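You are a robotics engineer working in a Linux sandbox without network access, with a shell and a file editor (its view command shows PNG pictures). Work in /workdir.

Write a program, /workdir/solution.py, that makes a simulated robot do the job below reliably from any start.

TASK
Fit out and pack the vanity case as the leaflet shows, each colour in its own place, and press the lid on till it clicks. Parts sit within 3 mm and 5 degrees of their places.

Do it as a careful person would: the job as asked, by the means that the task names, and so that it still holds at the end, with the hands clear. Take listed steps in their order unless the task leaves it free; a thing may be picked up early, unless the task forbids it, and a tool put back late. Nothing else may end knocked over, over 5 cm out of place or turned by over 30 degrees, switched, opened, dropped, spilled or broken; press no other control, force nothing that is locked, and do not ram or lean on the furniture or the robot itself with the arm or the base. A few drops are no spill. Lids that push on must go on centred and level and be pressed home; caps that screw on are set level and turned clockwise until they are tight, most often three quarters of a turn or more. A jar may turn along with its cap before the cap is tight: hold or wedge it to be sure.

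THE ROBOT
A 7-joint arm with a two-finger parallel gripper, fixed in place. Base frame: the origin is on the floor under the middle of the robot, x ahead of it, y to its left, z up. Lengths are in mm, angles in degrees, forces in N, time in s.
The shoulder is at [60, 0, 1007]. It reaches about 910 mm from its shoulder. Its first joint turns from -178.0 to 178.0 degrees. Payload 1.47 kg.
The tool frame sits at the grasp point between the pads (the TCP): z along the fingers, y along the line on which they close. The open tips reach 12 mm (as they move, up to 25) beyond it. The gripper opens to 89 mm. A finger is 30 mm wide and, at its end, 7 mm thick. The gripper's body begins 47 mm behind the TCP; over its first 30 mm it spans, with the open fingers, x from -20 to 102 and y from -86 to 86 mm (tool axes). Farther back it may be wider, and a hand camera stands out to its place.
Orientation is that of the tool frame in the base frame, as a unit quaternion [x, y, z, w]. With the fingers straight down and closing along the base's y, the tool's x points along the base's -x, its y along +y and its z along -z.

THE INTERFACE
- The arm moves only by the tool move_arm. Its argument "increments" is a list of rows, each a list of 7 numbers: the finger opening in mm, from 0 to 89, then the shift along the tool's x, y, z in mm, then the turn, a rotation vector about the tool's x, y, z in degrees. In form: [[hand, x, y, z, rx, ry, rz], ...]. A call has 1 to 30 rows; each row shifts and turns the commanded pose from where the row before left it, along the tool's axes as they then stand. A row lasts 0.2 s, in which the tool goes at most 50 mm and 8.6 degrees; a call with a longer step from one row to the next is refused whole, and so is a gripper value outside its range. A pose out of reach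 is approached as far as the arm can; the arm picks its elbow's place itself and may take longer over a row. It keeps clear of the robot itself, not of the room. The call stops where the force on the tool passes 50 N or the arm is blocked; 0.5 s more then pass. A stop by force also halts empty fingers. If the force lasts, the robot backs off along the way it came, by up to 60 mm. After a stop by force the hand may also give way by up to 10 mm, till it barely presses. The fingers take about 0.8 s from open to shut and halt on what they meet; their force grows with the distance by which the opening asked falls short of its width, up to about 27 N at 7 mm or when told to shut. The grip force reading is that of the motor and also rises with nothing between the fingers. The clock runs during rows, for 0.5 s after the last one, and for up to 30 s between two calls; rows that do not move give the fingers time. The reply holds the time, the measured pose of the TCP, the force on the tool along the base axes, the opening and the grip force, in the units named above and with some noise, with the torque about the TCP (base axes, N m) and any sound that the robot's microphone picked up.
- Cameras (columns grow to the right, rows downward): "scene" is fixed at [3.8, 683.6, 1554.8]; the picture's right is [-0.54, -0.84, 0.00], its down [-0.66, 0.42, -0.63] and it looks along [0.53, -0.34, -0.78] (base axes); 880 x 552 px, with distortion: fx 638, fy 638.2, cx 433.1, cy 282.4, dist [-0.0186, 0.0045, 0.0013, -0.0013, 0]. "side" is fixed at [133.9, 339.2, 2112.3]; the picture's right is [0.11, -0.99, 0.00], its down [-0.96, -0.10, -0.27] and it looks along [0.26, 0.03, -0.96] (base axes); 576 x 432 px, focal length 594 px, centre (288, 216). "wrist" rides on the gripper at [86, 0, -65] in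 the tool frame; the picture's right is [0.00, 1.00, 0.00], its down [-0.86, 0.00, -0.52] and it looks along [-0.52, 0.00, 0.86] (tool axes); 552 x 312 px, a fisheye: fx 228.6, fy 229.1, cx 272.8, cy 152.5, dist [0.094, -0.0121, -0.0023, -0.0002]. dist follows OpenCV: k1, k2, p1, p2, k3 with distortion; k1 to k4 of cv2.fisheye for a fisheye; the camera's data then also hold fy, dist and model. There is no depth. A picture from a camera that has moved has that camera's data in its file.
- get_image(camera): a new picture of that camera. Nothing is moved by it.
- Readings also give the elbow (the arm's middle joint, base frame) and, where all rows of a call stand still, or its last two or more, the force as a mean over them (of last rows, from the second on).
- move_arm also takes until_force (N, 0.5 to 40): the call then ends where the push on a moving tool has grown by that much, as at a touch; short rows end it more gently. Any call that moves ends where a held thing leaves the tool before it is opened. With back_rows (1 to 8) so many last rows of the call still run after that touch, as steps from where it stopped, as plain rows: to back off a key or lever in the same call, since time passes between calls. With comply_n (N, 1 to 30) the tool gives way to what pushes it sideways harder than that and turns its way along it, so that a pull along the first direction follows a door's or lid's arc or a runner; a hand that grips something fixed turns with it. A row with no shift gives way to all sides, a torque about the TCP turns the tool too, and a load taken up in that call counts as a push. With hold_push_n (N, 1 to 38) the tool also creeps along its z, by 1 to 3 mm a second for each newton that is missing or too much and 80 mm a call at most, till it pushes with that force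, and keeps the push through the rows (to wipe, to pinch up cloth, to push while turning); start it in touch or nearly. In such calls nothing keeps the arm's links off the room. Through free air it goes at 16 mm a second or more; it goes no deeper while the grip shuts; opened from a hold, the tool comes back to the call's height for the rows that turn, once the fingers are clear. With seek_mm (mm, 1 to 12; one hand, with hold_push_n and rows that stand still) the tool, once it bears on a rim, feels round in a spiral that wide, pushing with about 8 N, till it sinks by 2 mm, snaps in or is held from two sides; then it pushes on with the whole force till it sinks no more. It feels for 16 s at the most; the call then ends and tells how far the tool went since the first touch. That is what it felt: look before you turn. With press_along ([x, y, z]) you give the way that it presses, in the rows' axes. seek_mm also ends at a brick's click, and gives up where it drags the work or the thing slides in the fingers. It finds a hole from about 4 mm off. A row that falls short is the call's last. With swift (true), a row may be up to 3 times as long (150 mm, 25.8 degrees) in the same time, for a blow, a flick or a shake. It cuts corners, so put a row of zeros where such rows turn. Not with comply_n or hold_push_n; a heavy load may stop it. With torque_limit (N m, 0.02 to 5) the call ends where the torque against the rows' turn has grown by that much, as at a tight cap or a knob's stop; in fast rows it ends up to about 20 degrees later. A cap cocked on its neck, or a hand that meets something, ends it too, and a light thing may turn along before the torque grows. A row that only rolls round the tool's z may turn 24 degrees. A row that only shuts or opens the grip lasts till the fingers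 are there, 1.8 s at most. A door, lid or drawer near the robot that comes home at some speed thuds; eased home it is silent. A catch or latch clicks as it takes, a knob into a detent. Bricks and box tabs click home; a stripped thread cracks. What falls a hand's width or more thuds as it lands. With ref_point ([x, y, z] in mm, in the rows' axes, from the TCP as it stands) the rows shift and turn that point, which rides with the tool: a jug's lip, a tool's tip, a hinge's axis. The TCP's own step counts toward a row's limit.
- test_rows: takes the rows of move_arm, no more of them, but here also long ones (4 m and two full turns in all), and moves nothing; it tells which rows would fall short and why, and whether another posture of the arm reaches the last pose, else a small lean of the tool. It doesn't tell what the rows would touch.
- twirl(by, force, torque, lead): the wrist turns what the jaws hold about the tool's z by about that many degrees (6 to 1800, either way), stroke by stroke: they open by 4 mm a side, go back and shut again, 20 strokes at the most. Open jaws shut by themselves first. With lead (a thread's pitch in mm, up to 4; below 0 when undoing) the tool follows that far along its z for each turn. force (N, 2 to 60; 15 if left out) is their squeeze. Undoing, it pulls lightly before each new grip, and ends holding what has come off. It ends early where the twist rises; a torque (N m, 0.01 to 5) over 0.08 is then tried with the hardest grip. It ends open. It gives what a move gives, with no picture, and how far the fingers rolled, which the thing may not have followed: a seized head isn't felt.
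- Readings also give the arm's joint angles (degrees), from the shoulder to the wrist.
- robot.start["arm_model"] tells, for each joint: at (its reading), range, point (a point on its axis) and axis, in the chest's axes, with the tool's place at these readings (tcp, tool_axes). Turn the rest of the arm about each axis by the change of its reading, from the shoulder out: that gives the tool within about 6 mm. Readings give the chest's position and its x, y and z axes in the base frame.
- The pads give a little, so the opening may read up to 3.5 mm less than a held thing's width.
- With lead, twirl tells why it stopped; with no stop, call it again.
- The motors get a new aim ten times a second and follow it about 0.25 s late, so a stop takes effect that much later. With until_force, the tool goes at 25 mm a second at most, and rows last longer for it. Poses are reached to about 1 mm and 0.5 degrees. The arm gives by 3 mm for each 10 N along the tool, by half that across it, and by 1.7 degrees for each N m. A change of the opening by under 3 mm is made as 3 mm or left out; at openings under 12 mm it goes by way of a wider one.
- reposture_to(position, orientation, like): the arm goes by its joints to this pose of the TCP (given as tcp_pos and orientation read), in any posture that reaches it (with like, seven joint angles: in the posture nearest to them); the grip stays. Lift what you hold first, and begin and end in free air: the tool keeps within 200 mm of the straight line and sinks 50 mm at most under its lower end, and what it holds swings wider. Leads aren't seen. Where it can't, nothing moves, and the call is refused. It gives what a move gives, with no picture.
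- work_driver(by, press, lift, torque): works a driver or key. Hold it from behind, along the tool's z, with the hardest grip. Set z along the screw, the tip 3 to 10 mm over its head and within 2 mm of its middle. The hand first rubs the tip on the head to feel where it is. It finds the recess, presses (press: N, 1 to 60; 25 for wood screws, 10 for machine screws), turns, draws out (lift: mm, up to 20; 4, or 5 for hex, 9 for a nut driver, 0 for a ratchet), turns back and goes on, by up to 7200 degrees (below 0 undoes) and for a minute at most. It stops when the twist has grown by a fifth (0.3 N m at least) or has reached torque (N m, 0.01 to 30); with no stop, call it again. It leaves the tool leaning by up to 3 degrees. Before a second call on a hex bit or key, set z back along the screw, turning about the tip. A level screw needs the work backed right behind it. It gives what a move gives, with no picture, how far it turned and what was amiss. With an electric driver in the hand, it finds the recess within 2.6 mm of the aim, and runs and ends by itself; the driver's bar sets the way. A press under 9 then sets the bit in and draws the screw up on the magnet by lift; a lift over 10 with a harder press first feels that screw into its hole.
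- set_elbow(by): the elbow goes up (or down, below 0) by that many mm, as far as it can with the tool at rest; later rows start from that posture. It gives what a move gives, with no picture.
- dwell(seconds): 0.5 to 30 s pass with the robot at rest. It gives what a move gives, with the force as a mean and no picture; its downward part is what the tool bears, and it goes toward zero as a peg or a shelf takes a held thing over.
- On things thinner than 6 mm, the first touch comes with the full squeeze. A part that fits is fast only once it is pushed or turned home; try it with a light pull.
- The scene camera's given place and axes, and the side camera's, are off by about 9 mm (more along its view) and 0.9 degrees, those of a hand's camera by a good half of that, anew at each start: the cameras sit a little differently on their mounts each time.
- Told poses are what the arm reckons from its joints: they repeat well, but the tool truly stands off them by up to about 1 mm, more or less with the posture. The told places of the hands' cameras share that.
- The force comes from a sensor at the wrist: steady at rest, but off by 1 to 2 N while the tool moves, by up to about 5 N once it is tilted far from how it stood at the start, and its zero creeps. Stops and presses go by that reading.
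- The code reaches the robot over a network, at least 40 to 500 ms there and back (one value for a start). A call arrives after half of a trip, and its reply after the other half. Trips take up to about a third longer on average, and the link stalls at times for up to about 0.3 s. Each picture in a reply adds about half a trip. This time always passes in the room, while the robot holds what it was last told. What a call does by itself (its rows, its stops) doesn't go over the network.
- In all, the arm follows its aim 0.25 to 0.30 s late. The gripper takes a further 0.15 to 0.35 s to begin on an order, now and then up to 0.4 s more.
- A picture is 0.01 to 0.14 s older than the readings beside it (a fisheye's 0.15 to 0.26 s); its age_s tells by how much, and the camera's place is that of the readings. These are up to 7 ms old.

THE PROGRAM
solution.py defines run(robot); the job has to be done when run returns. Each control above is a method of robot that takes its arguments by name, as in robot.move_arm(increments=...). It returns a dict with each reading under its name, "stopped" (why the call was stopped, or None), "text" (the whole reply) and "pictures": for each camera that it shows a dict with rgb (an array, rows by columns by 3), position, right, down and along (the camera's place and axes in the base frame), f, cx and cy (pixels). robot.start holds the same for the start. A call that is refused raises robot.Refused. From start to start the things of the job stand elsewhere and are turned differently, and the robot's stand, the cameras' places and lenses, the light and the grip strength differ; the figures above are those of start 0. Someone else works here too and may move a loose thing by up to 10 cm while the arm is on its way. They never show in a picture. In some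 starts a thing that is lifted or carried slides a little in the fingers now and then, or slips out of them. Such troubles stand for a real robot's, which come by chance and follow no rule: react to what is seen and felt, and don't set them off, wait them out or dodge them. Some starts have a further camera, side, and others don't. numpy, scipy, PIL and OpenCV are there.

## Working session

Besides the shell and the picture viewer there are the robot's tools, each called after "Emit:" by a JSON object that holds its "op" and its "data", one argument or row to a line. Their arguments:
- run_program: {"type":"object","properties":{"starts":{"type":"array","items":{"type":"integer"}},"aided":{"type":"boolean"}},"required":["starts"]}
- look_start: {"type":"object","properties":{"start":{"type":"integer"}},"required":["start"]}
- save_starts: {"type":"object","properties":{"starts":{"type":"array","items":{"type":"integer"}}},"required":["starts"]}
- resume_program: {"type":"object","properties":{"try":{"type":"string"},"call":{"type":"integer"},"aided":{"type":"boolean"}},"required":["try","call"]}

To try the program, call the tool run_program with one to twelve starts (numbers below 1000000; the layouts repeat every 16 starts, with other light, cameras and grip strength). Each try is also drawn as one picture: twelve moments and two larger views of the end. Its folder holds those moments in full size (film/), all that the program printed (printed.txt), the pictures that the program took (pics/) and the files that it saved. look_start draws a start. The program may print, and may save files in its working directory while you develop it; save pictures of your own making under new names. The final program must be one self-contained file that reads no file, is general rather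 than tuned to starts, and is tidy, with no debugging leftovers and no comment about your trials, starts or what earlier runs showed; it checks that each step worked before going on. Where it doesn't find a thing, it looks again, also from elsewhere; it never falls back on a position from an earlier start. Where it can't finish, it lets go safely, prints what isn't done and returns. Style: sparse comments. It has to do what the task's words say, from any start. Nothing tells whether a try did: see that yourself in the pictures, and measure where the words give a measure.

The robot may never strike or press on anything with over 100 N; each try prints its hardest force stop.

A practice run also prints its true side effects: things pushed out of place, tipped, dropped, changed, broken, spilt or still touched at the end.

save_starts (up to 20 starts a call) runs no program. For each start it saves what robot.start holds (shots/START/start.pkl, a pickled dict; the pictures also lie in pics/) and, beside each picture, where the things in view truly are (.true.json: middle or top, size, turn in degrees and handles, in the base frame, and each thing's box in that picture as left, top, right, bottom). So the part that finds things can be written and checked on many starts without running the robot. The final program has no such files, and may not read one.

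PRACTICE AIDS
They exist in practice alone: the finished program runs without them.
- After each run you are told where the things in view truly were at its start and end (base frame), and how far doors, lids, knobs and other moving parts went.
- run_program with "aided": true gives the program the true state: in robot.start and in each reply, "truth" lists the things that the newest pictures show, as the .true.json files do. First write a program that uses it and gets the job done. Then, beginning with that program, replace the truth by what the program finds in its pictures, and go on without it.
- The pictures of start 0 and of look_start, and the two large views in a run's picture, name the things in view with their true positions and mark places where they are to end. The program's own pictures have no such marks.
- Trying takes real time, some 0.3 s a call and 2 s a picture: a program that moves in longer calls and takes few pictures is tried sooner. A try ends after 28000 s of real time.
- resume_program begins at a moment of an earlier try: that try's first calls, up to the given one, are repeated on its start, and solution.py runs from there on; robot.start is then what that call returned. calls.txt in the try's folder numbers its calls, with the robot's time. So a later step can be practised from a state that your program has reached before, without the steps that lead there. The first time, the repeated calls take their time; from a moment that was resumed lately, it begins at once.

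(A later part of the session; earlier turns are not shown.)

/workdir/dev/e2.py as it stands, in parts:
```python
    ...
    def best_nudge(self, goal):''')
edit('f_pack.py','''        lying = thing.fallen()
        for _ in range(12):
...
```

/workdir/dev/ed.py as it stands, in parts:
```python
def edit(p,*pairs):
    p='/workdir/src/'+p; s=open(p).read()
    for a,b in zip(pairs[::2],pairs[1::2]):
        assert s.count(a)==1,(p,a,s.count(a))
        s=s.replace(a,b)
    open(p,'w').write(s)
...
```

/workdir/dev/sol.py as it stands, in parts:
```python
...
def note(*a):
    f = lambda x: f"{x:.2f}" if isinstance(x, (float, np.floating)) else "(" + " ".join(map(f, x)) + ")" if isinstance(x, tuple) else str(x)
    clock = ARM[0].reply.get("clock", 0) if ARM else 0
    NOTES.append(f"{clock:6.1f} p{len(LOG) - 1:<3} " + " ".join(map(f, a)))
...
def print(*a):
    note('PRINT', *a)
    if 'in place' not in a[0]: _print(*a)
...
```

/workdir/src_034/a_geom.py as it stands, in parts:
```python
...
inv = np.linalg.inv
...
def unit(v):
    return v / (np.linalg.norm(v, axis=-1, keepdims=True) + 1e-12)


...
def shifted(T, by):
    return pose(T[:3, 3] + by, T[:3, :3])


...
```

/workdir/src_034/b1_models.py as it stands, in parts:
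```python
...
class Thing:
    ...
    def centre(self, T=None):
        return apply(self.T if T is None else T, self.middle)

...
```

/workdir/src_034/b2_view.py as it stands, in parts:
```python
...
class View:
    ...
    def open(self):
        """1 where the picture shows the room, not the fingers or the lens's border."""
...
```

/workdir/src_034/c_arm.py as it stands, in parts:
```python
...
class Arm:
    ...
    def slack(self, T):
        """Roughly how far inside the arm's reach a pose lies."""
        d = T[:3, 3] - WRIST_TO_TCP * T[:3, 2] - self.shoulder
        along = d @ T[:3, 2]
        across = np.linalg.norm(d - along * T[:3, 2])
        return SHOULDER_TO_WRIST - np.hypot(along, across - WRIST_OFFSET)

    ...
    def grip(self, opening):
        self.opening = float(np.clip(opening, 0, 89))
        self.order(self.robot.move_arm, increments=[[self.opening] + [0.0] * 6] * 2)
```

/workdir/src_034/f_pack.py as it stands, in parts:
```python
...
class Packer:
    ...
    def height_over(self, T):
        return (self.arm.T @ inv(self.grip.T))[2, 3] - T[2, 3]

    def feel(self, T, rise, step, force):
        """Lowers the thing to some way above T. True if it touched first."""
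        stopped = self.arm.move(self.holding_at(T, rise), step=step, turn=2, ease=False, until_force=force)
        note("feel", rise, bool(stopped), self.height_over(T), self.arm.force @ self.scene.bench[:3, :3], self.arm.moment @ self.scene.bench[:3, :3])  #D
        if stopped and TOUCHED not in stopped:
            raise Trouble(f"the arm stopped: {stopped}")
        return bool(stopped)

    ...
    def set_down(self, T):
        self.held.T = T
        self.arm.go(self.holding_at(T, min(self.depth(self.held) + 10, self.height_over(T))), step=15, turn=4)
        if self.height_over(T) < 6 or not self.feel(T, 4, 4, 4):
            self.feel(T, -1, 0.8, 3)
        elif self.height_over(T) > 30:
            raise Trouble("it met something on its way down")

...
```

```bash
cd /workdir; cat src/b1_models.py; ls runs | tail -30; ls runs/* | tail -20
```

```text
# ---------------------------------------------------------------- the things
# Each has its origin in the middle of its underside. The case's x runs along it, its y to the back.

WORK_HEIGHTS = (700, 820)
BOARD_HEIGHT, RIM, BAND = 18.0, 70.0, -3.05
HOLDERS = {"long": (0, -120, 25), "left": (-78, -160, 35), "right": (78, -160, 35)}
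# Log brightness, red against green, and yellow against blue, all against the grey board.
TONES = {paint: np.float32(values) for paint, values in {
    "board": (0, 0, 0), "table": (0.25, 0.04, 0.04), "wood": (-0.45, 0.27, 0.4), "paper": (0.3, 0.06, 0.06),
    "pink": (0, 0.52, 0.11), "cream": (0.25, 0.08, 0.09), "gold": (0, 0.3, 0.8), "glass": (0.09, 0.1, 0.06),
    "red": (-0.55, 0.9, 0.4), "purple": (-0.6, 0.4, -0.38), "teal": (-0.5, -0.58, -0.24), "green": (-0.1, -0.35, 0.3),
    "blue": (-0.25, -0.35, -0.52), "yellow": (0.1, 0.21, 0.97), "label": (0.2, 0.05, 0.09), "black": (-0.95, 0.02, 0.01),
    "orange": (-0.05, 0.8, 0.87), "silver": (0.35, 0.02, 0.02), "brown": (-0.4, 0.38, 0.28), "dark": (-1.4, 0, 0)}.items()}
LYING = {"bottle": 102.5, "pot": 90.0, "divider": 90.0, "compact": 90.0}
PALE = ("cream", "glass", "label", "silver")


def fingertip(opening):
    return np.sqrt(55 ** 2 - (opening / 2 - 9) ** 2) - 29.9


def hand_solid(opening, whole=True):
    pad, tip = opening / 2, fingertip(opening)
    pieces = []
    for s in (-1, 1):
        pivot = (0, s * (pad + 12.5), tip - 47)
        knuckle = (0, s * (pad + 49 - opening / 8), tip - 68 - opening / 6.5)
        pieces += [box(15, (s * pad, s * (pad + 7)), (tip - 41, tip)),
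                   box(8, (s * pad, s * (pad + 13.5)), (tip - 41, tip - 5)),
                   box(15, (s * (pad + 4), s * (pad + 19)), (tip - 54, tip - 41)),
                   along(lambda n: box(8, 8, (0, n + 4)), pivot, knuckle),
                   along(lambda n: box(15, 6, (0, n)), pivot, (0, s * 20, -73))]
        if whole:
            pieces.append(along(lambda n: box(8, 8, (0, n)), knuckle, (0, s * 40, -88)))
    pieces.append(box(26, 53, (-90, -47)))
    if whole:
        pieces += [box(37, 53, (-160, -90)), drum(50, (-280, -160)), box((-58, -30), 18, (-123, -87)),
                   box((78, 111), 16, (-101, -62)), along(lambda n: box(6, 6, (0, n)), (37, 0, -125), (90, 0, -88))]
    return union(pieces)


def case_solid():
    pieces = [frame(110, 75, 5, (0, 70), "pink"), box(110, 75, (0, 5), "pink", "")]
    for s, t in itertools.product((-1, 1), repeat=2):
        pieces += [box((s * 105, s * 97), (t * 70, t * 62), (5, 62), "pink", ""),
                   box((s * 105, s * 99), (t * 2, t * 5), (5, 44), "pink", "")]
        pieces += [box((t * 35 + r * 2, t * 35 + r * 5), (s * 70, s * 64), (5, 44), "pink", "") for r in (-1, 1)]
    return union(pieces)


def bench_solid():
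    """The table, the work board with its stops and holders, and the leaflet, about the case."""
    leaflet = box((-255, 185), 3, (0, 305), "paper").at(pose((0, 185, -BOARD_HEIGHT), rot(X * -28)))
    return union([box((-900, 490), (-262, 450), (-60, -BOARD_HEIGHT), "table"),
                  box(365, (-230, 110), (-BOARD_HEIGHT, 0), "board"), leaflet,
                  *(box(66, (s * 76, s * 84), (0, 10), "wood") + box((s * 111, s * 119), 45, (0, 10), "wood") for s in (-1, 1)),
                  *(box((x - half, x + half), (y + s * 2, y + s * 8), (0, 10), "wood")
                    for x, y, half in HOLDERS.values() for s in (-1, 1))])


def bottle_solid(paint):
    return union([drum(13.6, (1, 12), paint, "outline"), drum(14.8, (12, 20.5), paint, "outline"),
                  drum(10, (20.5, 27), paint, ""), drum(7.5, (27, 53.5), "gold")])


def pot_solid(paint):
    return union([drum(18.8, (0.6, 6.5), paint, "outline"), drum(19.4, (6.5, 27), "label"), drum(19.5, (27, 47.4), paint)])


def lipstick_solid(paint):
    return union(box(x, 9.6, (0.6, 19.4), p) for x, p in (((-36.3, -5.8), paint), ((-5.8, -0.3), "gold"), ((-0.3, 36.3), paint)))


def compact_solid():
    return union([drum(27.2, (0, 16.5), "brown"), drum(8, (10, 16.7), "gold", "top")])


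def tray_solid():
    ring = [box(1.5, 8.3, (4, 10), "cream", "top").at(pose(55.5 * X + 31 * out, rot(Z * bearing(out)))) for out in circle(31, 16)]
    return union([frame(104, 69, 3, (0, 18.3), "cream"), box(103, 68, (0, 4), "cream", ""),
                  box(2, 67, (4, 12), "cream", "top"), box(3.5, 24.5, (12, 34.5), "gold", "outline"), *ring,
                  *(box((-102, -1), (s * 20.5, s * 23.5), (4, 10), "cream", "top") for s in (-1, 1))])


def lid_solid():
    tube = [((-29, 0, 62), (29, 0, 62))]
    for s in (-1, 1):
        tube += [((s * 27, 0, 62), (s * 38.7, 0, 54)), ((s * 38.7, 0, 56), (s * 38.7, 0, 30))]
    return union([frame(109.8, 74.8, 5.5, (0.5, 30.4), "pink", "all"), frame(104.3, 69.3, 4.5, (27, 30.8), "gold"),
                  box(104, 69, (27, 30), "glass", ""), *(along(lambda n: drum(5.7, (0, n), "gold", "outline"), a, b) for a, b in tube)])


class Thing:
    def __init__(self, name, kind, solid, keys, place):
        self.name, self.kind, self.solid, self.keys, self.place = name, kind, solid, keys, place
        self.corners = solid.creases(5, every=True)[0]
        self.middle = (self.corners.min(0) + self.corners.max(0)) / 2
        self.size = self.corners.max(0) - self.corners.min(0)
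        self.round = kind in ("bottle", "pot", "compact")
        self.snug = kind in ("divider", "tray", "compact", "lid")
        self.T, self.rolled, self.failed_takes = None, 0, []
        self.done, self.lost = False, True

    def centre(self, T=None):
        return apply(self.T if T is None else T, self.middle)

    def tilt(self):
        return angle_between(self.T[:3, 2], Z)

    def fallen(self):
        return self.kind in LYING and self.tilt() > 40


def leaflet_steps():
    """The parts in the leaflet's order, each with its place in the case."""
    yield Thing("long divider", "divider", box(104.5, 1.5, (0, 40), "cream"), ["cream"], pose((0, 0, 5)))
    for side, x in (("left", -35), ("right", 35)):
        yield Thing(f"{side} short divider", "divider", box(69.5, 1.5, (0, 40), "cream"), ["cream"], pose((x, 0, 5), rot(Z * 90)))
    for paint, x in (("red", -70), ("purple", 0), ("teal", 70)):
        yield Thing(f"{paint} bottle", "bottle", bottle_solid(paint), [paint], pose((x, 35, 5)))
    for paint, x in (("green", -70), ("blue", 0), ("yellow", 70)):
        yield Thing(f"{paint} pot", "pot", pot_solid(paint), [paint], pose((x, -35, 5)))
    yield Thing("tray", "tray", tray_solid(), ["gold"], pose((0, 0, 62)))
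    for paint, keys, y in (("silver", ["gold", "silver"], -44.7), ("orange", ["orange"], 0), ("black", ["gold", "black"], 44.7)):
        yield Thing(f"{paint} lipstick", "lipstick", lipstick_solid(paint), keys, pose((-51.5, y, 66)))
    yield Thing("compact", "compact", compact_solid(), ["gold", "brown"], pose((55.7, 0, 66)))
    yield Thing("lid", "lid", lid_solid(), ["gold"], pose((0, 0, 70)))
032_start154
032_start155
032_start166
033_start152
033_start156
033_start157
033_start158
033_start159
033_start160
033_start161
033_start162
033_start163
033_start164
033_start165
033_start167
034_start200
034_start201
034_start202
034_start203
034_start204
034_start205
034_start206
034_start207
034_start208
034_start209
034_start210
034_start211
035_start12
035_start3
036_start3
film.png
pics
printed.txt
solution.py

runs/035_start3:
calls.txt
film
film.png
pics
printed.txt
solution.py

runs/036_start3:
calls.txt
film
film.png
pics
printed.txt
solution.py
```

```bash
cd /workdir; ls runs/033_start152; grep -h "^inspect\|inspect" runs/033_start15[2-8]/notes.txt | grep -v "divider" | head -70; cat dev/tail.py
```

```text
calls.txt
film
film.png
log.pkl
notes.txt
pics
printed.txt
solution.py
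 346.8 p27  inspect red bottle 0.62 1.17 155 [-0.28  0.33  0.04] [0.44 0.01] err [-0.3 -0.2  0.1] yaw -178 tilt 0
 399.7 p32  inspect purple bottle 0.64 1.14 154 [-0.53  0.08  0.05] [0.54 0.01] err [ 0.2 -0.7  0.1] yaw 118 tilt 0
 453.8 p37  inspect teal bottle 0.62 1.11 154 [0.12 0.04 0.04] [0.14 0.  ] err [-0.7 -0.2  0.1] yaw 126 tilt 0
 511.9 p42  inspect green pot 0.55 1.05 237 [-0.12  0.19  0.1 ] [0.23 0.01] err [-1.  -0.5 -0.1] yaw 164 tilt 0
 630.9 p52  inspect blue pot 0.49 1.04 236 [ 0.2  -1.22  0.13] [1.24 0.01] err [-0.  -0.6 -0.1] yaw 103 tilt 0
 689.1 p57  inspect yellow pot 0.52 1.09 239 [-1.54 -0.97  0.06] [1.82 0.  ] err [-0.5  0.3 -0.2] yaw -7 tilt 0
 810.0 p70  inspect tray 0.78 1.43 1019 [-0.04 -0.33 -0.12] [0.32 0.17] err [-0.   0.1 -0.1] yaw -0 tilt 0
 863.8 p75  inspect silver lipstick 0.75 1.46 270 [0.55 0.76 0.05] [0.94 0.1 ] err [-0.2 -0.3 -0.2] yaw -0 tilt 0
 918.8 p80  inspect orange lipstick 0.82 1.53 270 [0.91 0.45 0.04] [1.02 0.15] err [-0.6 -0.4 -0.2] yaw 0 tilt 0
 980.6 p85  inspect black lipstick 0.61 1.22 279 [-1.4   0.45 -0.02] [1.47 0.31] err [-0.6 -0.1 -0.2] yaw 0 tilt 0
1034.3 p90  inspect compact 0.38 1.04 255 [ 0.93 -0.07  0.93] [1.52 1.9 ] err [-0.9  0.2  1.1] yaw -158 tilt 0
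1187.5 p103 inspect lid 0.67 1.23 1177 [-0.27 -0.48  0.66] [0.84 0.25] err [-0.3 -0.5 -0.6] yaw 0 tilt 0
 340.6 p30  inspect red bottle 0.65 1.22 142 [ 0.67 -0.79  0.03] [1.04 0.01] err [ 0.2  0.2 -0.2] yaw -129 tilt 0
 387.7 p35  inspect purple bottle 0.65 1.17 141 [0.5  1.9  0.02] [1.96 0.01] err [ 0.6 -0.1 -0.2] yaw -155 tilt 0
 433.3 p40  inspect teal bottle 0.64 1.17 142 [0.78 0.6  0.05] [0.99 0.  ] err [ 0.1  0.1 -0.1] yaw -24 tilt 0
 479.7 p45  inspect green pot 0.64 1.17 201 [0.08 0.22 0.07] [0.25 0.01] err [ 0.2 -0.3 -0.4] yaw -50 tilt 0
 528.4 p50  inspect blue pot 0.55 1.12 203 [0.09 1.86 0.07] [1.86 0.01] err [ 0.2  0.7 -0.4] yaw 156 tilt 0
 575.3 p55  inspect yellow pot 0.47 1.07 206 [ 1.36  0.52 -0.01] [1.46 0.  ] err [ 0.8  0.7 -0.4] yaw 102 tilt 0
 627.3 p63  inspect tray 0.83 1.46 1027 [ 0.19 -0.45  0.17] [0.46 0.26] err [ 0.3  0.9 -0. ] yaw -0 tilt 0
 674.8 p68  inspect silver lipstick 0.74 1.43 253 [0.37 1.2  0.05] [1.26 0.11] err [ 0.7  1.1 -0.4] yaw -0 tilt 0
 719.5 p73  inspect orange lipstick 0.82 1.55 250 [ 0.75  0.04 -0.01] [0.75 0.09] err [-0.   0.9 -0.5] yaw -0 tilt 0
 768.6 p78  inspect black lipstick 0.69 1.31 253 [ 0.48  1.2  -0.01] [1.29 0.26] err [ 0.1  0.8 -0.4] yaw -0 tilt 0
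 821.5 p85  inspect compact 0.43 1.08 239 [0.41 0.25 2.  ] [2.15 2.29] err [0.1 0.5 1.9] yaw 64 tilt 0
 836.6 p90  inspect compact 0.42 1.08 232 [0.78 1.25 0.72] [1.61 1.09] err [0.4 1.3 0.6] yaw 64 tilt 0
 920.1 p95  inspect lid 0.72 1.29 1181 [-1.12 -0.46  0.68] [1.35 0.09] err [ 0.4  0.7 -0.8] yaw 0 tilt 0
 357.4 p30  inspect red bottle 0.65 1.21 142 [ 0.46 -0.17  0.03] [0.49 0.01] err [ 0.6 -0.3  1.3] yaw -106 tilt 0
 405.5 p35  inspect purple bottle 0.63 1.14 142 [ 0.23 -0.73  0.05] [0.77 0.01] err [ 0.2 -0.3  1.4] yaw 117 tilt 0
 453.2 p40  inspect teal bottle 0.62 1.12 143 [-0.12 -0.12  0.04] [0.18 0.  ] err [-0.1 -0.4  1.4] yaw 57 tilt 0
 509.0 p45  inspect green pot 0.61 1.12 219 [-1.38  0.08  0.06] [1.39 0.01] err [-0.4  0.   1.1] yaw -175 tilt 0
 609.8 p55  inspect blue pot 0.55 1.13 214 [0.4  0.24 0.1 ] [0.48 0.01] err [0.8 0.  1.2] yaw -67 tilt 0
 658.8 p60  inspect yellow pot 0.48 1.08 213 [ 1.02  0.47 -0.01] [1.12 0.01] err [0.4 0.3 1. ] yaw 35 tilt 0
 712.8 p68  inspect tray 0.82 1.49 1025 [-0.03  0.37 -0.02] [0.42 0.18] err [-0.4  0.7  1.3] yaw -0 tilt 0
 759.5 p73  inspect silver lipstick 0.76 1.47 256 [-0.53  0.9   0.06] [1.04 0.24] err [-0.2  0.4  1.1] yaw -0 tilt 0
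 805.7 p78  inspect orange lipstick 0.80 1.52 257 [-0.04 -0.19 -0.02] [0.19 0.16] err [0.3 0.3 1. ] yaw -0 tilt 0
 863.9 p85  inspect black lipstick 0.58 1.19 257 [-0.3   0.05 -0.04] [0.31 0.52] err [-0.  0.  1.] yaw -1 tilt 0
 911.5 p90  inspect compact 0.44 1.12 246 [0.27 0.92 1.18] [1.63 2.05] err [-0.4  0.5  2.6] yaw -170 tilt 0
1009.8 p98  inspect lid 0.68 1.27 1177 [-0.89 -1.41  0.75] [1.85 0.38] err [0.1 0.2 0.8] yaw -180 tilt 0
 293.5 p27  inspect red bottle 0.64 1.21 145 [ 0.91 -1.34  0.02] [1.63 0.01] err [ 1.7 -0.2  0.4] yaw -21 tilt 0
 335.8 p32  inspect purple bottle 0.65 1.18 144 [ 1.83 -0.39  0.03] [1.87 0.01] err [ 1.3 -0.1  0.4] yaw -107 tilt 0
 380.4 p37  inspect teal bottle 0.65 1.20 145 [ 0.94 -0.13  0.05] [0.95 0.  ] err [ 1.9 -0.7  0.4] yaw 50 tilt 0
 453.4 p45  inspect green pot 0.64 1.16 207 [0.31 0.36 0.06] [0.48 0.01] err [ 1.2 -0.4  0.2] yaw -91 tilt 0
 499.3 p50  inspect blue pot 0.60 1.18 207 [0.12 0.   0.07] [0.14 0.01] err [ 1.2 -0.3  0.2] yaw 173 tilt 0
 544.0 p55  inspect yellow pot 0.54 1.15 210 [ 2.04 -1.13 -0.02] [2.34 0.  ] err [ 1.5 -0.8  0.1] yaw -104 tilt 0
 571.2 p58  inspect yellow pot 0.54 1.15 208 [-0.67  0.5   0.01] [0.84 0.  ] err [ 1.9 -0.5  0.1] yaw -13 tilt 0
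 631.0 p66  inspect tray 0.82 1.47 1018 [0.19 0.79 0.41] [0.93 0.16] err [ 1.7 -0.5  0.8] yaw 0 tilt 0
 672.8 p71  inspect silver lipstick 0.75 1.45 253 [-0.89 -0.14  0.07] [0.9  0.28] err [ 1.1 -0.2  0.2] yaw 0 tilt 0
 718.2 p76  inspect orange lipstick 0.80 1.54 255 [ 1.23 -0.93 -0.01] [1.55 0.01] err [ 0.5 -0.   0.1] yaw 0 tilt 0
 760.9 p81  inspect black lipstick 0.73 1.39 258 [-1.46 -0.79  0.01] [1.67 0.01] err [ 0.6 -0.6  0.1] yaw 0 tilt 0
 805.0 p86  inspect compact 0.51 1.21 224 [ 2.34 -0.15 -0.35] [2.06 2.14] err [ 1.2 -0.7  0.1] yaw 158 tilt 0
 819.1 p91  inspect compact 0.43 1.10 246 [1.08 0.21 1.62] [2.13 2.24] err [ 0.4 -0.3  2.1] yaw 158 tilt 0
 905.0 p96  inspect lid 0.67 1.27 1174 [0.5  0.16 0.95] [1.11 0.19] err [1.3 0.  0. ] yaw -0 tilt 0


import pickle, time, inspect as _inspect
LOG, NOTES, ARM = [], [], []
np.set_printoptions(suppress=True, linewidth=200, precision=2)
def note(*a):
    f = lambda x: f"{x:.2f}" if isinstance(x, (float, np.floating)) else "(" + " ".join(map(f, x)) + ")" if isinstance(x, tuple) else str(x)
    clock = ARM[0].reply.get("clock", 0) if ARM else 0
    NOTES.append(f"{clock:6.1f} p{len(LOG) - 1:<3} " + " ".join(map(f, a)))
def truth_of(th, truth):
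    w = th.name.split()
    key = {'bottle': w[0] + ' mini', 'pot': w[0] + ' travel', 'lipstick': w[0] + ' square', 'tray': 'tray', 'compact': 'compact', 'lid': 'case lid', 'divider': ' '.join(w[-2:]), 'case': 'xx'}[th.kind]
    c = [t for t in truth if key in t['name']]
    if th.T is not None: c.sort(key=lambda t: np.linalg.norm(th.centre() - t['centre']))
    return c[0] if c else None
def truth_error(scene, th, T):
    truth = TRUTH[0]
    if not truth: return ""
    old, th.T = th.T, T
    t = truth_of(th, truth); th.T = old
    if not t: return "unseen"
    return f"err {((th.centre(T) - t['centre']) @ scene.bench[:3, :3]).round(1)} yaw {wrap(bearing(T[:3, 0]) - t['yaw']):.0f} tilt {t.get('tilt', 0)}"
TRUTH, LAST = [None], [None]
def keep(scene, view):
    LOG.append(dict(pic=LAST[0], T=scene.arm.T, width=scene.arm.width, truth=TRUTH[0], clock=scene.arm.reply.get('clock'), error=scene.error, cast=scene.cast,
                    bench=scene.bench, case=scene.case.T, things=[(t.T, t.done) for t in scene.things], tag=[f.function for f in _inspect.stack(0)[2:5]]))
def dump(packer):
    for l in LOG: l['pic'] = dict(l['pic'], rgb=cv2.imencode('.png', np.asarray(l['pic']['rgb']))[1])
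    pickle.dump(LOG, open('log.pkl', 'wb'))
    open('notes.txt', 'w').write("\n".join(NOTES) + f"\ncpu {time.process_time():.0f}\n")
class Spy:
    def __init__(self, robot): self.r = robot
    def __getattr__(self, k): return getattr(self.r, k)
    def get_image(self, **k):
        q = self.r.get_image(**k); LAST[0] = q['pictures'][k['camera']]; TRUTH[0] = q.get('truth'); return q
    def move_arm(self, **k):
        q = self.r.move_arm(**k)
        if q.get('heard') or (q['stopped'] and 'changed' not in q['stopped']) or 'out of reach' in q['text']: note('REPLY', q['stopped'], q.get('heard'), q['grip_width'], np.array(q['tcp_pos']), 'out of reach' in q['text'])
        return q
_run, _init, _print = run, Arm.__init__, print
def print(*a):
    note('PRINT', *a)
    if 'in place' not in a[0]: _print(*a)
def _spy_init(self, robot): _init(self, robot); ARM[:] = [self]
Arm.__init__ = _spy_init
def run(robot): _run(Spy(robot))
```

```bash
cd /workdir; cat runs/036_start3/printed.txt | tail -20; sed -n '/^def run(robot):/,$p' runs/036_start3/solution.py | tail -45; cat runs/036_start3/calls.txt | cut -c1-300
```

```text
Traceback (most recent call last):
  File "solution.py", line 2229, in run
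    arm.go(shifted(T, 80 * Z), step=22, turn=5.5)
    ~~~~~~^^^^^^^^^^^^^^^^^^^^^^^^^^^^^^^^^^^^^^^
  File "solution.py", line 990, in go
    raise Trouble(f"the arm stopped: {stopped}")
<run_path>.Trouble: the arm stopped: out of reach
TRUTH, LAST = [None], [None]
def keep(scene, view):
    LOG.append(dict(pic=LAST[0], T=scene.arm.T, width=scene.arm.width, truth=TRUTH[0], clock=scene.arm.reply.get('clock'), error=scene.error, cast=scene.cast,
                    bench=scene.bench, case=scene.case.T, things=[(t.T, t.done) for t in scene.things], tag=[f.function for f in _inspect.stack(0)[2:5]]))
def dump(packer):
    for l in LOG: l['pic'] = dict(l['pic'], rgb=cv2.imencode('.png', np.asarray(l['pic']['rgb']))[1])
    pickle.dump(LOG, open('log.pkl', 'wb'))
    open('notes.txt', 'w').write("\n".join(NOTES) + f"\ncpu {time.process_time():.0f}\n")
class Spy:
    def __init__(self, robot): self.r = robot
    def __getattr__(self, k): return getattr(self.r, k)
    def get_image(self, **k):
        q = self.r.get_image(**k); LAST[0] = q['pictures'][k['camera']]; TRUTH[0] = q.get('truth'); return q
    def move_arm(self, **k):
        q = self.r.move_arm(**k)
        if q.get('heard') or (q['stopped'] and 'changed' not in q['stopped']) or 'out of reach' in q['text']: note('REPLY', q['stopped'], q.get('heard'), q['grip_width'], np.array(q['tcp_pos']), 'out of reach' in q['text'])
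        return q
_run, _init, _print = run, Arm.__init__, print
def print(*a):
    note('PRINT', *a)
    if 'in place' not in a[0]: _print(*a)
def _spy_init(self, robot): _init(self, robot); ARM[:] = [self]
Arm.__init__ = _spy_init
def run(robot): _run(Spy(robot))
def run(robot):
    arm = Arm(Spy(robot)); rnd = np.random.default_rng(1); rows = []
    for k in range(36):
        a, r = rnd.uniform(10, 50), rnd.uniform(420, 600)
        p = np.array([60 + r * np.cos(np.radians(a)), r * np.sin(np.radians(a)), 930])
        T = arm.within_reach(pose(p, downward(a + rnd.uniform(-90, 90), rnd.uniform(-10, 10))), slack=50)
        arm.go(shifted(T, 80 * Z), step=22, turn=5.5)
        out = []
        def miss(G): out.append((arm.T[:3, 3] - G[:3, 3])[:2]); return out[-1]
        arm.go(shifted(T, 40 * Z), step=15, turn=4); miss(shifted(T, 40 * Z))
        arm.move(shifted(T, 4 * Z), step=4, turn=2, ease=False, until_force=4); m = miss(shifted(T, 4 * Z))
        G = shifted(T, -np.append(m, 0)) if k % 2 else T
        arm.move(shifted(G, 3 * Z), step=1, ease=False); m = miss(T)
        G = shifted(G, -np.append(m, 0)) if k % 2 else G
        arm.move(shifted(G, 2 * Z), step=1, ease=False); miss(T)
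        arm.move(shifted(G, -1 * Z), step=0.8, turn=2, ease=False, until_force=3); miss(T)
        arm.wait(); miss(T)
        rows.append(np.array(out))
    rows = np.array(rows)
    _print('plain', np.sqrt((rows[0::2] ** 2).mean((0, 2)))); _print('corrected', np.sqrt((rows[1::2] ** 2).mean((0, 2))))
    for r in rows[:10]: _print(r.ravel())
1 4.7 s move_arm
2 5.8 s dwell
```

```bash
cd /workdir/dev; cat > /tmp/e.py <<'EOF'
from ed import edit
edit('f_pack.py', '''            self.feel(T, -1, 0.8, 3)
        elif''', '''            before = self.drift(T) @ self.scene.case.T[:3, :3]  #D
            self.feel(shifted(T, -self.drift(T)), -1, 0.8, 3)
            note("drift", self.held.name, before, self.drift(T) @ self.scene.case.T[:3, :3])  #D
        elif''',
'''    def feel(self, T, rise, step, force):''', '''    def drift(self, T):
        """How far to the side of T the arm really holds the thing, up to 2 mm."""
        miss = (self.held.centre(self.arm.T @ inv(self.grip.T)) - self.held.centre(T)) * [1, 1, 0]
        return unit(miss) * min(np.linalg.norm(miss), 2) * (self.height_over(T) < 6) * (self.arm.slack(T @ self.grip.T) > 2)

    def feel(self, T, rise, step, force):''')
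EOF
cat ed.py; cp /tmp/e.py e_tmp.py; python3 e_tmp.py; rm e_tmp.py; cd ..; ./build.sh; diff -r src src_034; grep -n "def unit" -A4 src/a_geom.py
```

```text
def edit(p,*pairs):
    p='/workdir/src/'+p; s=open(p).read()
    for a,b in zip(pairs[::2],pairs[1::2]):
        assert s.count(a)==1,(p,a,s.count(a))
        s=s.replace(a,b)
    open(p,'w').write(s)
def between(p,a,b,new):
    p='/workdir/src/'+p; s=open(p).read(); i=s.index(a); j=s.index(b,i) if b else len(s); open(p,'w').write(s[:i]+new+s[j:])
2229 solution.py
diff -r src/f_pack.py src_034/f_pack.py
349,353d348
<     def drift(self, T):
<         """How far to the side of T the arm really holds the thing, up to 2 mm."""
<         miss = (self.held.centre(self.arm.T @ inv(self.grip.T)) - self.held.centre(T)) * [1, 1, 0]
<         return unit(miss) * min(np.linalg.norm(miss), 2) * (self.height_over(T) < 6) * (self.arm.slack(T @ self.grip.T) > 2)
< 
371,373c366
<             before = self.drift(T) @ self.scene.case.T[:3, :3]  #D
<             self.feel(shifted(T, -self.drift(T)), -1, 0.8, 3)
<             note("drift", self.held.name, before, self.drift(T) @ self.scene.case.T[:3, :3])  #D
---
>             self.feel(T, -1, 0.8, 3)
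26:def unit(v):
27-    return v / (np.linalg.norm(v, axis=-1, keepdims=True) + 1e-12)
28-
29-
30-def rot(vector):
```

Emit:
{"op": "run_program", "data": {
  "starts": [212,213,214,215,216,218],
  "aided": true
}}

```text
start 212: the program ran to its end; ended at 1092 s after 507 calls; force stops 0; side effects: none; picture: runs/037_start212/film.png
truly, at the start (base frame, mm): long divider middle [513.0, 301.0, 778.0], turned -45.0 degrees; short divider middle [430.0, 328.0, 778.0], turned -45.0 degrees; short divider middle [540.0, 218.0, 778.0], turned -45.0 degrees; red mini polish bottle middle [345.0, 522.0, 785.0], turned -73.0 degrees; purple mini polish bottle middle [422.0, 443.0, 785.0], turned -101.0 degrees; teal mini polish bottle middle [280.0, 568.0, 785.0], turned -89.0 degrees; green travel pot middle [298.0, 365.0, 782.0], turned 165.0 degrees; blue travel pot middle [168.0, 537.0, 759.0], turned -137.0 degrees; yellow travel pot middle [280.0, 443.0, 782.0], turned -45.0 degrees; lift-out tray middle [438.0, 582.0, 775.0], turned -45.0 degrees; black square lipstick middle [442.0, 272.0, 768.0], turned -47.0 degrees; orange square lipstick middle [519.0, 146.0, 768.0], turned -172.0 degrees; silver square lipstick middle [713.0, 154.0, 768.0], turned 140.0 degrees; bronzer compact middle [651.0, -14.0, 760.0], turned 176.0 degrees; vanity case lid middle [794.0, 225.0, 793.0], turned -45.0 degrees; vanity case work board middle [556.0, 344.0, 755.0], turned -45.0 degrees
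truly, at the end (base frame, mm): long divider middle [598.0, 385.0, 783.0], turned -45.0 degrees; short divider middle [623.0, 360.0, 783.0], turned 45.0 degrees; red mini polish bottle middle [574.0, 459.0, 790.0], turned 157.0 degrees; purple mini polish bottle middle [623.0, 410.0, 790.0], turned -143.0 degrees; teal mini polish bottle middle [673.0, 360.0, 790.0], turned -97.0 degrees; green travel pot middle [524.0, 409.0, 787.0], turned 152.0 degrees; blue travel pot middle [575.0, 359.0, 787.0], turned 155.0 degrees; yellow travel pot middle [623.0, 309.0, 787.0], turned 9.0 degrees; lift-out tray middle [598.0, 385.0, 837.0], turned -45.0 degrees; black square lipstick middle [594.0, 452.0, 834.0], turned -45.0 degrees; orange square lipstick middle [561.0, 421.0, 834.0], turned -45.0 degrees; silver square lipstick middle [531.0, 389.0, 834.0], turned -45.0 degrees; bronzer compact middle [639.0, 346.0, 832.0], turned 135.0 degrees; vanity case lid middle [598.0, 385.0, 863.0], turned -45.0 degrees; vanity case middle [598.0, 385.0, 793.0], turned -45.0 degrees; vanity case work board middle [556.0, 344.0, 755.0], turned -45.0 degrees
The case is packed and its lid has clicked home.

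start 213: the program ran to its end; ended at 1348 s after 582 calls; force stops 0; side effects: none; picture: runs/037_start213/film.png
truly, at the start (base frame, mm): long divider middle [443.0, 160.0, 778.0], turned -45.0 degrees; short divider middle [359.0, 187.0, 778.0], turned -45.0 degrees; short divider middle [470.0, 76.0, 778.0], turned -45.0 degrees; red mini polish bottle middle [293.0, 184.0, 785.0], turned 39.0 degrees; purple mini polish bottle middle [357.0, 97.0, 785.0], turned 31.0 degrees; teal mini polish bottle middle [298.0, 337.0, 785.0], turned 38.0 degrees; green travel pot middle [259.0, 252.0, 782.0], turned -45.0 degrees; blue travel pot middle [332.0, 266.0, 782.0], turned 127.0 degrees; yellow travel pot middle [209.0, 301.0, 782.0], turned -45.0 degrees; lift-out tray middle [367.0, 440.0, 775.0], turned -45.0 degrees; black square lipstick middle [481.0, -42.0, 766.0], turned 61.0 degrees; orange square lipstick middle [612.0, 25.0, 768.0], turned -43.0 degrees; silver square lipstick middle [554.0, -62.0, 768.0], turned 74.0 degrees; bronzer compact middle [594.0, -144.0, 766.0], turned -68.0 degrees; vanity case lid middle [762.0, 41.0, 793.0], turned -37.0 degrees; vanity case work board middle [485.0, 202.0, 755.0], turned -45.0 degrees
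truly, at the end (base frame, mm): long divider middle [527.0, 243.0, 783.0], turned -45.0 degrees; short divider middle [503.0, 268.0, 783.0], turned 45.0 degrees; short divider middle [552.0, 218.0, 783.0], turned 45.0 degrees; red mini polish bottle middle [504.0, 318.0, 790.0], turned -18.0 degrees; purple mini polish bottle middle [553.0, 269.0, 790.0], turned -63.0 degrees; teal mini polish bottle middle [602.0, 218.0, 790.0], turned 19.0 degrees; green travel pot middle [453.0, 267.0, 787.0], turned 49.0 degrees; blue travel pot middle [504.0, 217.0, 787.0], turned 45.0 degrees; yellow travel pot middle [554.0, 169.0, 787.0], turned 55.0 degrees; lift-out tray middle [528.0, 243.0, 837.0], turned -45.0 degrees; black square lipstick middle [523.0, 312.0, 834.0], turned -45.0 degrees; orange square lipstick middle [491.0, 280.0, 834.0], turned -45.0 degrees; silver square lipstick middle [461.0, 247.0, 834.0], turned -45.0 degrees; bronzer compact middle [569.0, 204.0, 832.0], turned -63.0 degrees; vanity case lid middle [527.0, 244.0, 863.0], turned -45.0 degrees; vanity case middle [527.0, 244.0, 793.0], turned -45.0 degrees
green pot: the fingers did not close on it as planned
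The case is packed and its lid has clicked home.

start 214: the program ran to its end; ended at 1121 s after 563 calls; force stops 0; side effects: none; picture: runs/037_start214/film.png
truly, at the start (base frame, mm): long divider middle [372.0, 230.0, 778.0], turned -45.0 degrees; short divider middle [289.0, 257.0, 778.0], turned -45.0 degrees; short divider middle [399.0, 147.0, 778.0], turned -45.0 degrees; red mini polish bottle middle [20.0, 407.0, 767.0], turned -92.0 degrees; purple mini polish bottle middle [100.0, 373.0, 785.0], turned -167.0 degrees; teal mini polish bottle middle [186.0, 415.0, 785.0], turned 164.0 degrees; green travel pot middle [219.0, 264.0, 782.0], turned -46.0 degrees; blue travel pot middle [44.0, 483.0, 759.0], turned -136.0 degrees; yellow travel pot middle [296.0, 172.0, 782.0], turned -18.0 degrees; lift-out tray middle [296.0, 511.0, 775.0], turned -45.0 degrees; black square lipstick middle [356.0, 106.0, 768.0], turned -145.0 degrees; orange square lipstick middle [548.0, 52.0, 768.0], turned 65.0 degrees; silver square lipstick middle [541.0, -134.0, 750.0], turned 136.0 degrees; bronzer compact middle [597.0, -9.0, 766.0], turned -160.0 degrees; vanity case lid middle [752.0, 123.0, 789.0], turned -133.0 degrees; vanity case middle [457.0, 315.0, 793.0], turned -45.0 degrees
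truly, at the end (base frame, mm): long divider middle [457.0, 314.0, 783.0], turned -45.0 degrees; short divider middle [481.0, 289.0, 783.0], turned 45.0 degrees; red mini polish bottle middle [431.0, 387.0, 790.0], turned 128.0 degrees; purple mini polish bottle middle [482.0, 339.0, 790.0], turned 167.0 degrees; teal mini polish bottle middle [532.0, 290.0, 790.0], turned 155.0 degrees; green travel pot middle [383.0, 338.0, 787.0], turned 68.0 degrees; blue travel pot middle [432.0, 289.0, 787.0], turned 101.0 degrees; yellow travel pot middle [482.0, 240.0, 787.0], turned 15.0 degrees; lift-out tray middle [457.0, 314.0, 837.0], turned -45.0 degrees; black square lipstick middle [451.0, 382.0, 834.0], turned -45.0 degrees; orange square lipstick middle [420.0, 349.0, 834.0], turned -45.0 degrees; silver square lipstick middle [387.0, 319.0, 834.0], turned -45.0 degrees; bronzer compact middle [496.0, 274.0, 832.0], turned -115.0 degrees; vanity case lid middle [457.0, 314.0, 863.0], turned 135.0 degrees; vanity case middle [457.0, 314.0, 793.0], turned -45.0 degrees; vanity case work board middle [414.0, 273.0, 755.0], turned -45.0 degrees
red bottle: the arm stopped: stopped in row 6: the held thing left the tool; the commanded pose is now the measured one
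The case is packed and its lid has clicked home.

start 215: the program ran to its end; ended at 1064 s after 512 calls; force stops 0; side effects: none; picture: runs/037_start215/film.png
truly, at the start (base frame, mm): long divider middle [549.0, 195.0, 778.0], turned -45.0 degrees; short divider middle [465.0, 222.0, 778.0], turned -45.0 degrees; short divider middle [576.0, 112.0, 778.0], turned -45.0 degrees; red mini polish bottle middle [431.0, 135.0, 767.0], turned 121.0 degrees; purple mini polish bottle middle [354.0, 368.0, 785.0], turned 134.0 degrees; teal mini polish bottle middle [313.0, 472.0, 785.0], turned -85.0 degrees; green travel pot middle [452.0, 293.0, 782.0], turned 134.0 degrees; blue travel pot middle [197.0, 415.0, 760.0], turned -133.0 degrees; yellow travel pot middle [366.0, 286.0, 782.0], turned -69.0 degrees; lift-out tray middle [473.0, 476.0, 775.0], turned -45.0 degrees; black square lipstick middle [624.0, -80.0, 750.0], turned 135.0 degrees; orange square lipstick middle [738.0, -147.0, 764.0], turned -40.0 degrees; silver square lipstick middle [727.0, 44.0, 768.0], turned 109.0 degrees; bronzer compact middle [781.0, -86.0, 766.0], turned -13.0 degrees; vanity case lid middle [829.0, 119.0, 793.0], turned -45.0 degrees; purple pyjama shorts middle [286.0, 760.0, 773.0], its own corners (two of the hem, then the upper outer ends) [[246.0, 736.0, 741.0], [344.0, 650.0, 741.0], [417.0, 725.0, 746.0], [331.0, 848.0, 742.0]], the middle of its top edge [354.0, 721.0, 741.0], 18% lying open
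truly, at the end (base frame, mm): long divider middle [633.0, 280.0, 783.0], turned -45.0 degrees; short divider middle [608.0, 305.0, 783.0], turned 45.0 degrees; short divider middle [658.0, 255.0, 783.0], turned 45.0 degrees; red mini polish bottle middle [609.0, 354.0, 790.0], turned 162.0 degrees; purple mini polish bottle middle [656.0, 305.0, 790.0], turned 77.0 degrees; teal mini polish bottle middle [706.0, 255.0, 790.0], turned -92.0 degrees; green travel pot middle [559.0, 304.0, 787.0], turned 121.0 degrees; blue travel pot middle [608.0, 256.0, 787.0], turned 28.0 degrees; yellow travel pot middle [658.0, 206.0, 787.0], turned -174.0 degrees; lift-out tray middle [633.0, 280.0, 837.0], turned -45.0 degrees; black square lipstick middle [628.0, 349.0, 834.0], turned -45.0 degrees; orange square lipstick middle [596.0, 317.0, 834.0], turned -45.0 degrees; silver square lipstick middle [564.0, 285.0, 834.0], turned -45.0 degrees; bronzer compact middle [673.0, 241.0, 832.0], turned -17.0 degrees; vanity case lid middle [633.0, 280.0, 863.0], turned -45.0 degrees; vanity case middle [633.0, 280.0, 793.0], turned -45.0 degrees
tray: the fingers did not close on it as planned
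The case is packed and its lid has clicked home.

start 216: the program ran to its end; ended at 1042 s after 511 calls; force stops 0; side effects: none; picture: runs/037_start216/film.png
truly, at the start (base frame, mm): long divider middle [549.0, 266.0, 778.0], turned -45.0 degrees; short divider middle [465.0, 293.0, 778.0], turned -45.0 degrees; short divider middle [576.0, 182.0, 778.0], turned -45.0 degrees; red mini polish bottle middle [378.0, 495.0, 785.0], turned 165.0 degrees; purple mini polish bottle middle [586.0, 544.0, 785.0], turned -76.0 degrees; teal mini polish bottle middle [391.0, 309.0, 785.0], turned -150.0 degrees; green travel pot middle [365.0, 358.0, 782.0], turned -45.0 degrees; blue travel pot middle [189.0, 481.0, 759.0], turned -137.0 degrees; yellow travel pot middle [300.0, 515.0, 782.0], turned 106.0 degrees; lift-out tray middle [427.0, 595.0, 775.0], turned 136.0 degrees; black square lipstick middle [800.0, 69.0, 768.0], turned 127.0 degrees; orange square lipstick middle [748.0, -2.0, 768.0], turned -53.0 degrees; silver square lipstick middle [733.0, 199.0, 768.0], turned 7.0 degrees; bronzer compact middle [634.0, 32.0, 766.0], turned 96.0 degrees; vanity case lid middle [899.0, 176.0, 790.0], turned 42.0 degrees
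truly, at the end (base frame, mm): long divider middle [633.0, 351.0, 783.0], turned -45.0 degrees; short divider middle [609.0, 375.0, 783.0], turned 45.0 degrees; short divider middle [658.0, 326.0, 783.0], turned 45.0 degrees; red mini polish bottle middle [609.0, 425.0, 790.0], turned -178.0 degrees; purple mini polish bottle middle [657.0, 376.0, 790.0], turned -142.0 degrees; teal mini polish bottle middle [707.0, 325.0, 790.0], turned -119.0 degrees; green travel pot middle [560.0, 376.0, 787.0], turned -124.0 degrees; blue travel pot middle [608.0, 325.0, 787.0], turned 29.0 degrees; yellow travel pot middle [658.0, 276.0, 787.0], turned 90.0 degrees; lift-out tray middle [633.0, 350.0, 837.0], turned -45.0 degrees; black square lipstick middle [630.0, 419.0, 834.0], turned -45.0 degrees; orange square lipstick middle [597.0, 386.0, 834.0], turned -45.0 degrees; silver square lipstick middle [565.0, 356.0, 834.0], turned -45.0 degrees; bronzer compact middle [671.0, 309.0, 832.0], turned 86.0 degrees; vanity case lid middle [633.0, 350.0, 863.0], turned -45.0 degrees; vanity case middle [633.0, 350.0, 793.0], turned -45.0 degrees
green pot: it has moved
The case is packed and its lid has clicked home.

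start 218: the program ran to its end; ended at 995 s after 499 calls; force stops 0; side effects: none; picture: runs/037_start218/film.png
truly, at the start (base frame, mm): long divider middle [549.0, 266.0, 778.0], turned -45.0 degrees; short divider middle [465.0, 293.0, 778.0], turned -45.0 degrees; short divider middle [576.0, 182.0, 778.0], turned -45.0 degrees; red mini polish bottle middle [527.0, 514.0, 785.0], turned 31.0 degrees; purple mini polish bottle middle [383.0, 296.0, 785.0], turned -176.0 degrees; teal mini polish bottle middle [319.0, 510.0, 785.0], turned -45.0 degrees; green travel pot middle [371.0, 376.0, 782.0], turned -1.0 degrees; blue travel pot middle [478.0, 468.0, 782.0], turned 99.0 degrees; yellow travel pot middle [271.0, 391.0, 782.0], turned -64.0 degrees; lift-out tray middle [432.0, 613.0, 775.0], turned -138.0 degrees; black square lipstick middle [681.0, 163.0, 768.0], turned 127.0 degrees; orange square lipstick middle [717.0, -50.0, 768.0], turned -66.0 degrees; silver square lipstick middle [548.0, 64.0, 750.0], turned 133.0 degrees; bronzer compact middle [670.0, 36.0, 766.0], turned -132.0 degrees; vanity case lid middle [829.0, 190.0, 793.0], turned -45.0 degrees
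truly, at the end (base frame, mm): long divider middle [633.0, 350.0, 783.0], turned 135.0 degrees; short divider middle [609.0, 374.0, 783.0], turned 45.0 degrees; short divider middle [658.0, 325.0, 783.0], turned 45.0 degrees; red mini polish bottle middle [609.0, 424.0, 790.0], turned 60.0 degrees; purple mini polish bottle middle [658.0, 375.0, 790.0], turned -173.0 degrees; teal mini polish bottle middle [708.0, 324.0, 790.0], turned -14.0 degrees; green travel pot middle [559.0, 374.0, 787.0], turned -70.0 degrees; blue travel pot middle [609.0, 325.0, 787.0], turned 59.0 degrees; yellow travel pot middle [659.0, 274.0, 787.0], turned -14.0 degrees; lift-out tray middle [633.0, 350.0, 837.0], turned -45.0 degrees; black square lipstick middle [629.0, 419.0, 834.0], turned -45.0 degrees; orange square lipstick middle [597.0, 386.0, 834.0], turned -45.0 degrees; silver square lipstick middle [566.0, 354.0, 834.0], turned -45.0 degrees; bronzer compact middle [671.0, 309.0, 832.0], turned -108.0 degrees; vanity case lid middle [633.0, 350.0, 863.0], turned -45.0 degrees; vanity case middle [633.0, 350.0, 793.0], turned -45.0 degrees
long divider: it has slid in the fingers
The case is packed and its lid has clicked home.
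```

```bash
cd /workdir; cat > dev/drift.py <<'EOF'
import sys,glob,re,numpy as np
rows=[]
for f in sorted(glob.glob(f'runs/{sys.argv[1]}_*/notes.txt')):
    d=None
    for l in open(f):
        m=re.search(r'drift (\w+ ?\w*) \[(.*?)\] \[(.*?)\]',l)
        if m: d=(m[1].strip(),np.array(m[2].split(),float)[:2],np.array(m[3].split(),float)[:2])
        m=re.search(r'inspect (\w+ \w+) \S+ \S+ \d+ \[(.*?)\]',l)
        if m and d and d[0]==m[1]:
            rows.append((m[1],*d[1],*d[2],*np.array(m[2].split(),float)[:2])); d=None
for k in ('bottle','pot','lipstick'):
    a=np.array([r[1:] for r in rows if k in r[0]])
    print(k,len(a),'rms',np.sqrt((a**2).mean(0)).round(2),'mean',a.mean(0).round(2))
    print(np.corrcoef(a.T).round(2)[4:])
    print(np.sort(np.linalg.norm(a[:,4:],axis=1)).round(1))
EOF
python3 dev/drift.py 037; for r in 032 033; do cat runs/${r}_*/notes.txt | grep -E "inspect \w+ (bottle|pot|lipstick)" | python3 -c "
import sys,re,numpy as np
R=[(m[1],*np.array(m[2].split(),float)[:2]) for l in sys.stdin for m in [re.search(r'inspect \w+ (\w+) \S+ \S+ \d+ \[(.*?)\]',l)]]
for k in ('bottle','pot','lipstick'):
    a=np.array([r[1:] for r in R if r[0]==k]); a=a[np.linalg.norm(a,axis=1)<4]; print(k,len(a),np.sqrt((a**2).mean(0)).round(2),a.mean(0).round(2))
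"; done
```

```text
bottle 24 rms [0.35 0.41 0.48 0.46 1.14 1.11] mean [ 0.11 -0.16 -0.11  0.2   0.66 -0.26]
[[-0.   -0.21  0.32  0.14  1.    0.26]
 [ 0.26 -0.4  -0.03  0.56  0.26  1.  ]]
[0.2 0.2 0.7 0.8 0.8 0.8 0.9 1.  1.  1.2 1.2 1.2 1.3 1.4 1.4 1.6 1.6 1.7
 2.2 2.4 2.5 2.5 2.6 2.7]
pot 23 rms [0.38 0.4  0.45 0.42 1.39 0.71] mean [-0.12 -0.17  0.13  0.23  1.03  0.09]
[[-0.11  0.33  0.44 -0.38  1.   -0.32]
 [ 0.18  0.04 -0.28  0.48 -0.32  1.  ]]
[0.2 0.4 0.5 0.6 0.7 0.7 0.8 0.8 0.9 0.9 1.3 1.4 1.5 1.7 1.8 1.8 1.9 2.
 2.1 2.2 2.2 2.6 2.6]
lipstick 21 rms [0.49 0.41 0.35 0.47 1.26 0.88] mean [ 0.1  -0.02  0.1   0.3   0.7   0.38]
[[-0.17 -0.23  0.34  0.27  1.    0.05]
 [ 0.32 -0.12 -0.06  0.62  0.05  1.  ]]
[0.1 0.1 0.7 0.7 0.8 0.8 0.8 1.  1.2 1.2 1.2 1.2 1.4 1.5 1.6 1.8 1.8 2.
 2.  2.4 3.6]
bottle 40 [1.05 0.88] [ 0.55 -0.33]
pot 41 [1.07 0.52] [0.27 0.2 ]
lipstick 38 [1.01 0.85] [ 0.14 -0.43]
bottle 37 [0.91 0.82] [ 0.39 -0.13]
pot 40 [0.88 0.86] [0.13 0.37]
lipstick 38 [0.79 0.97] [0.14 0.61]
```

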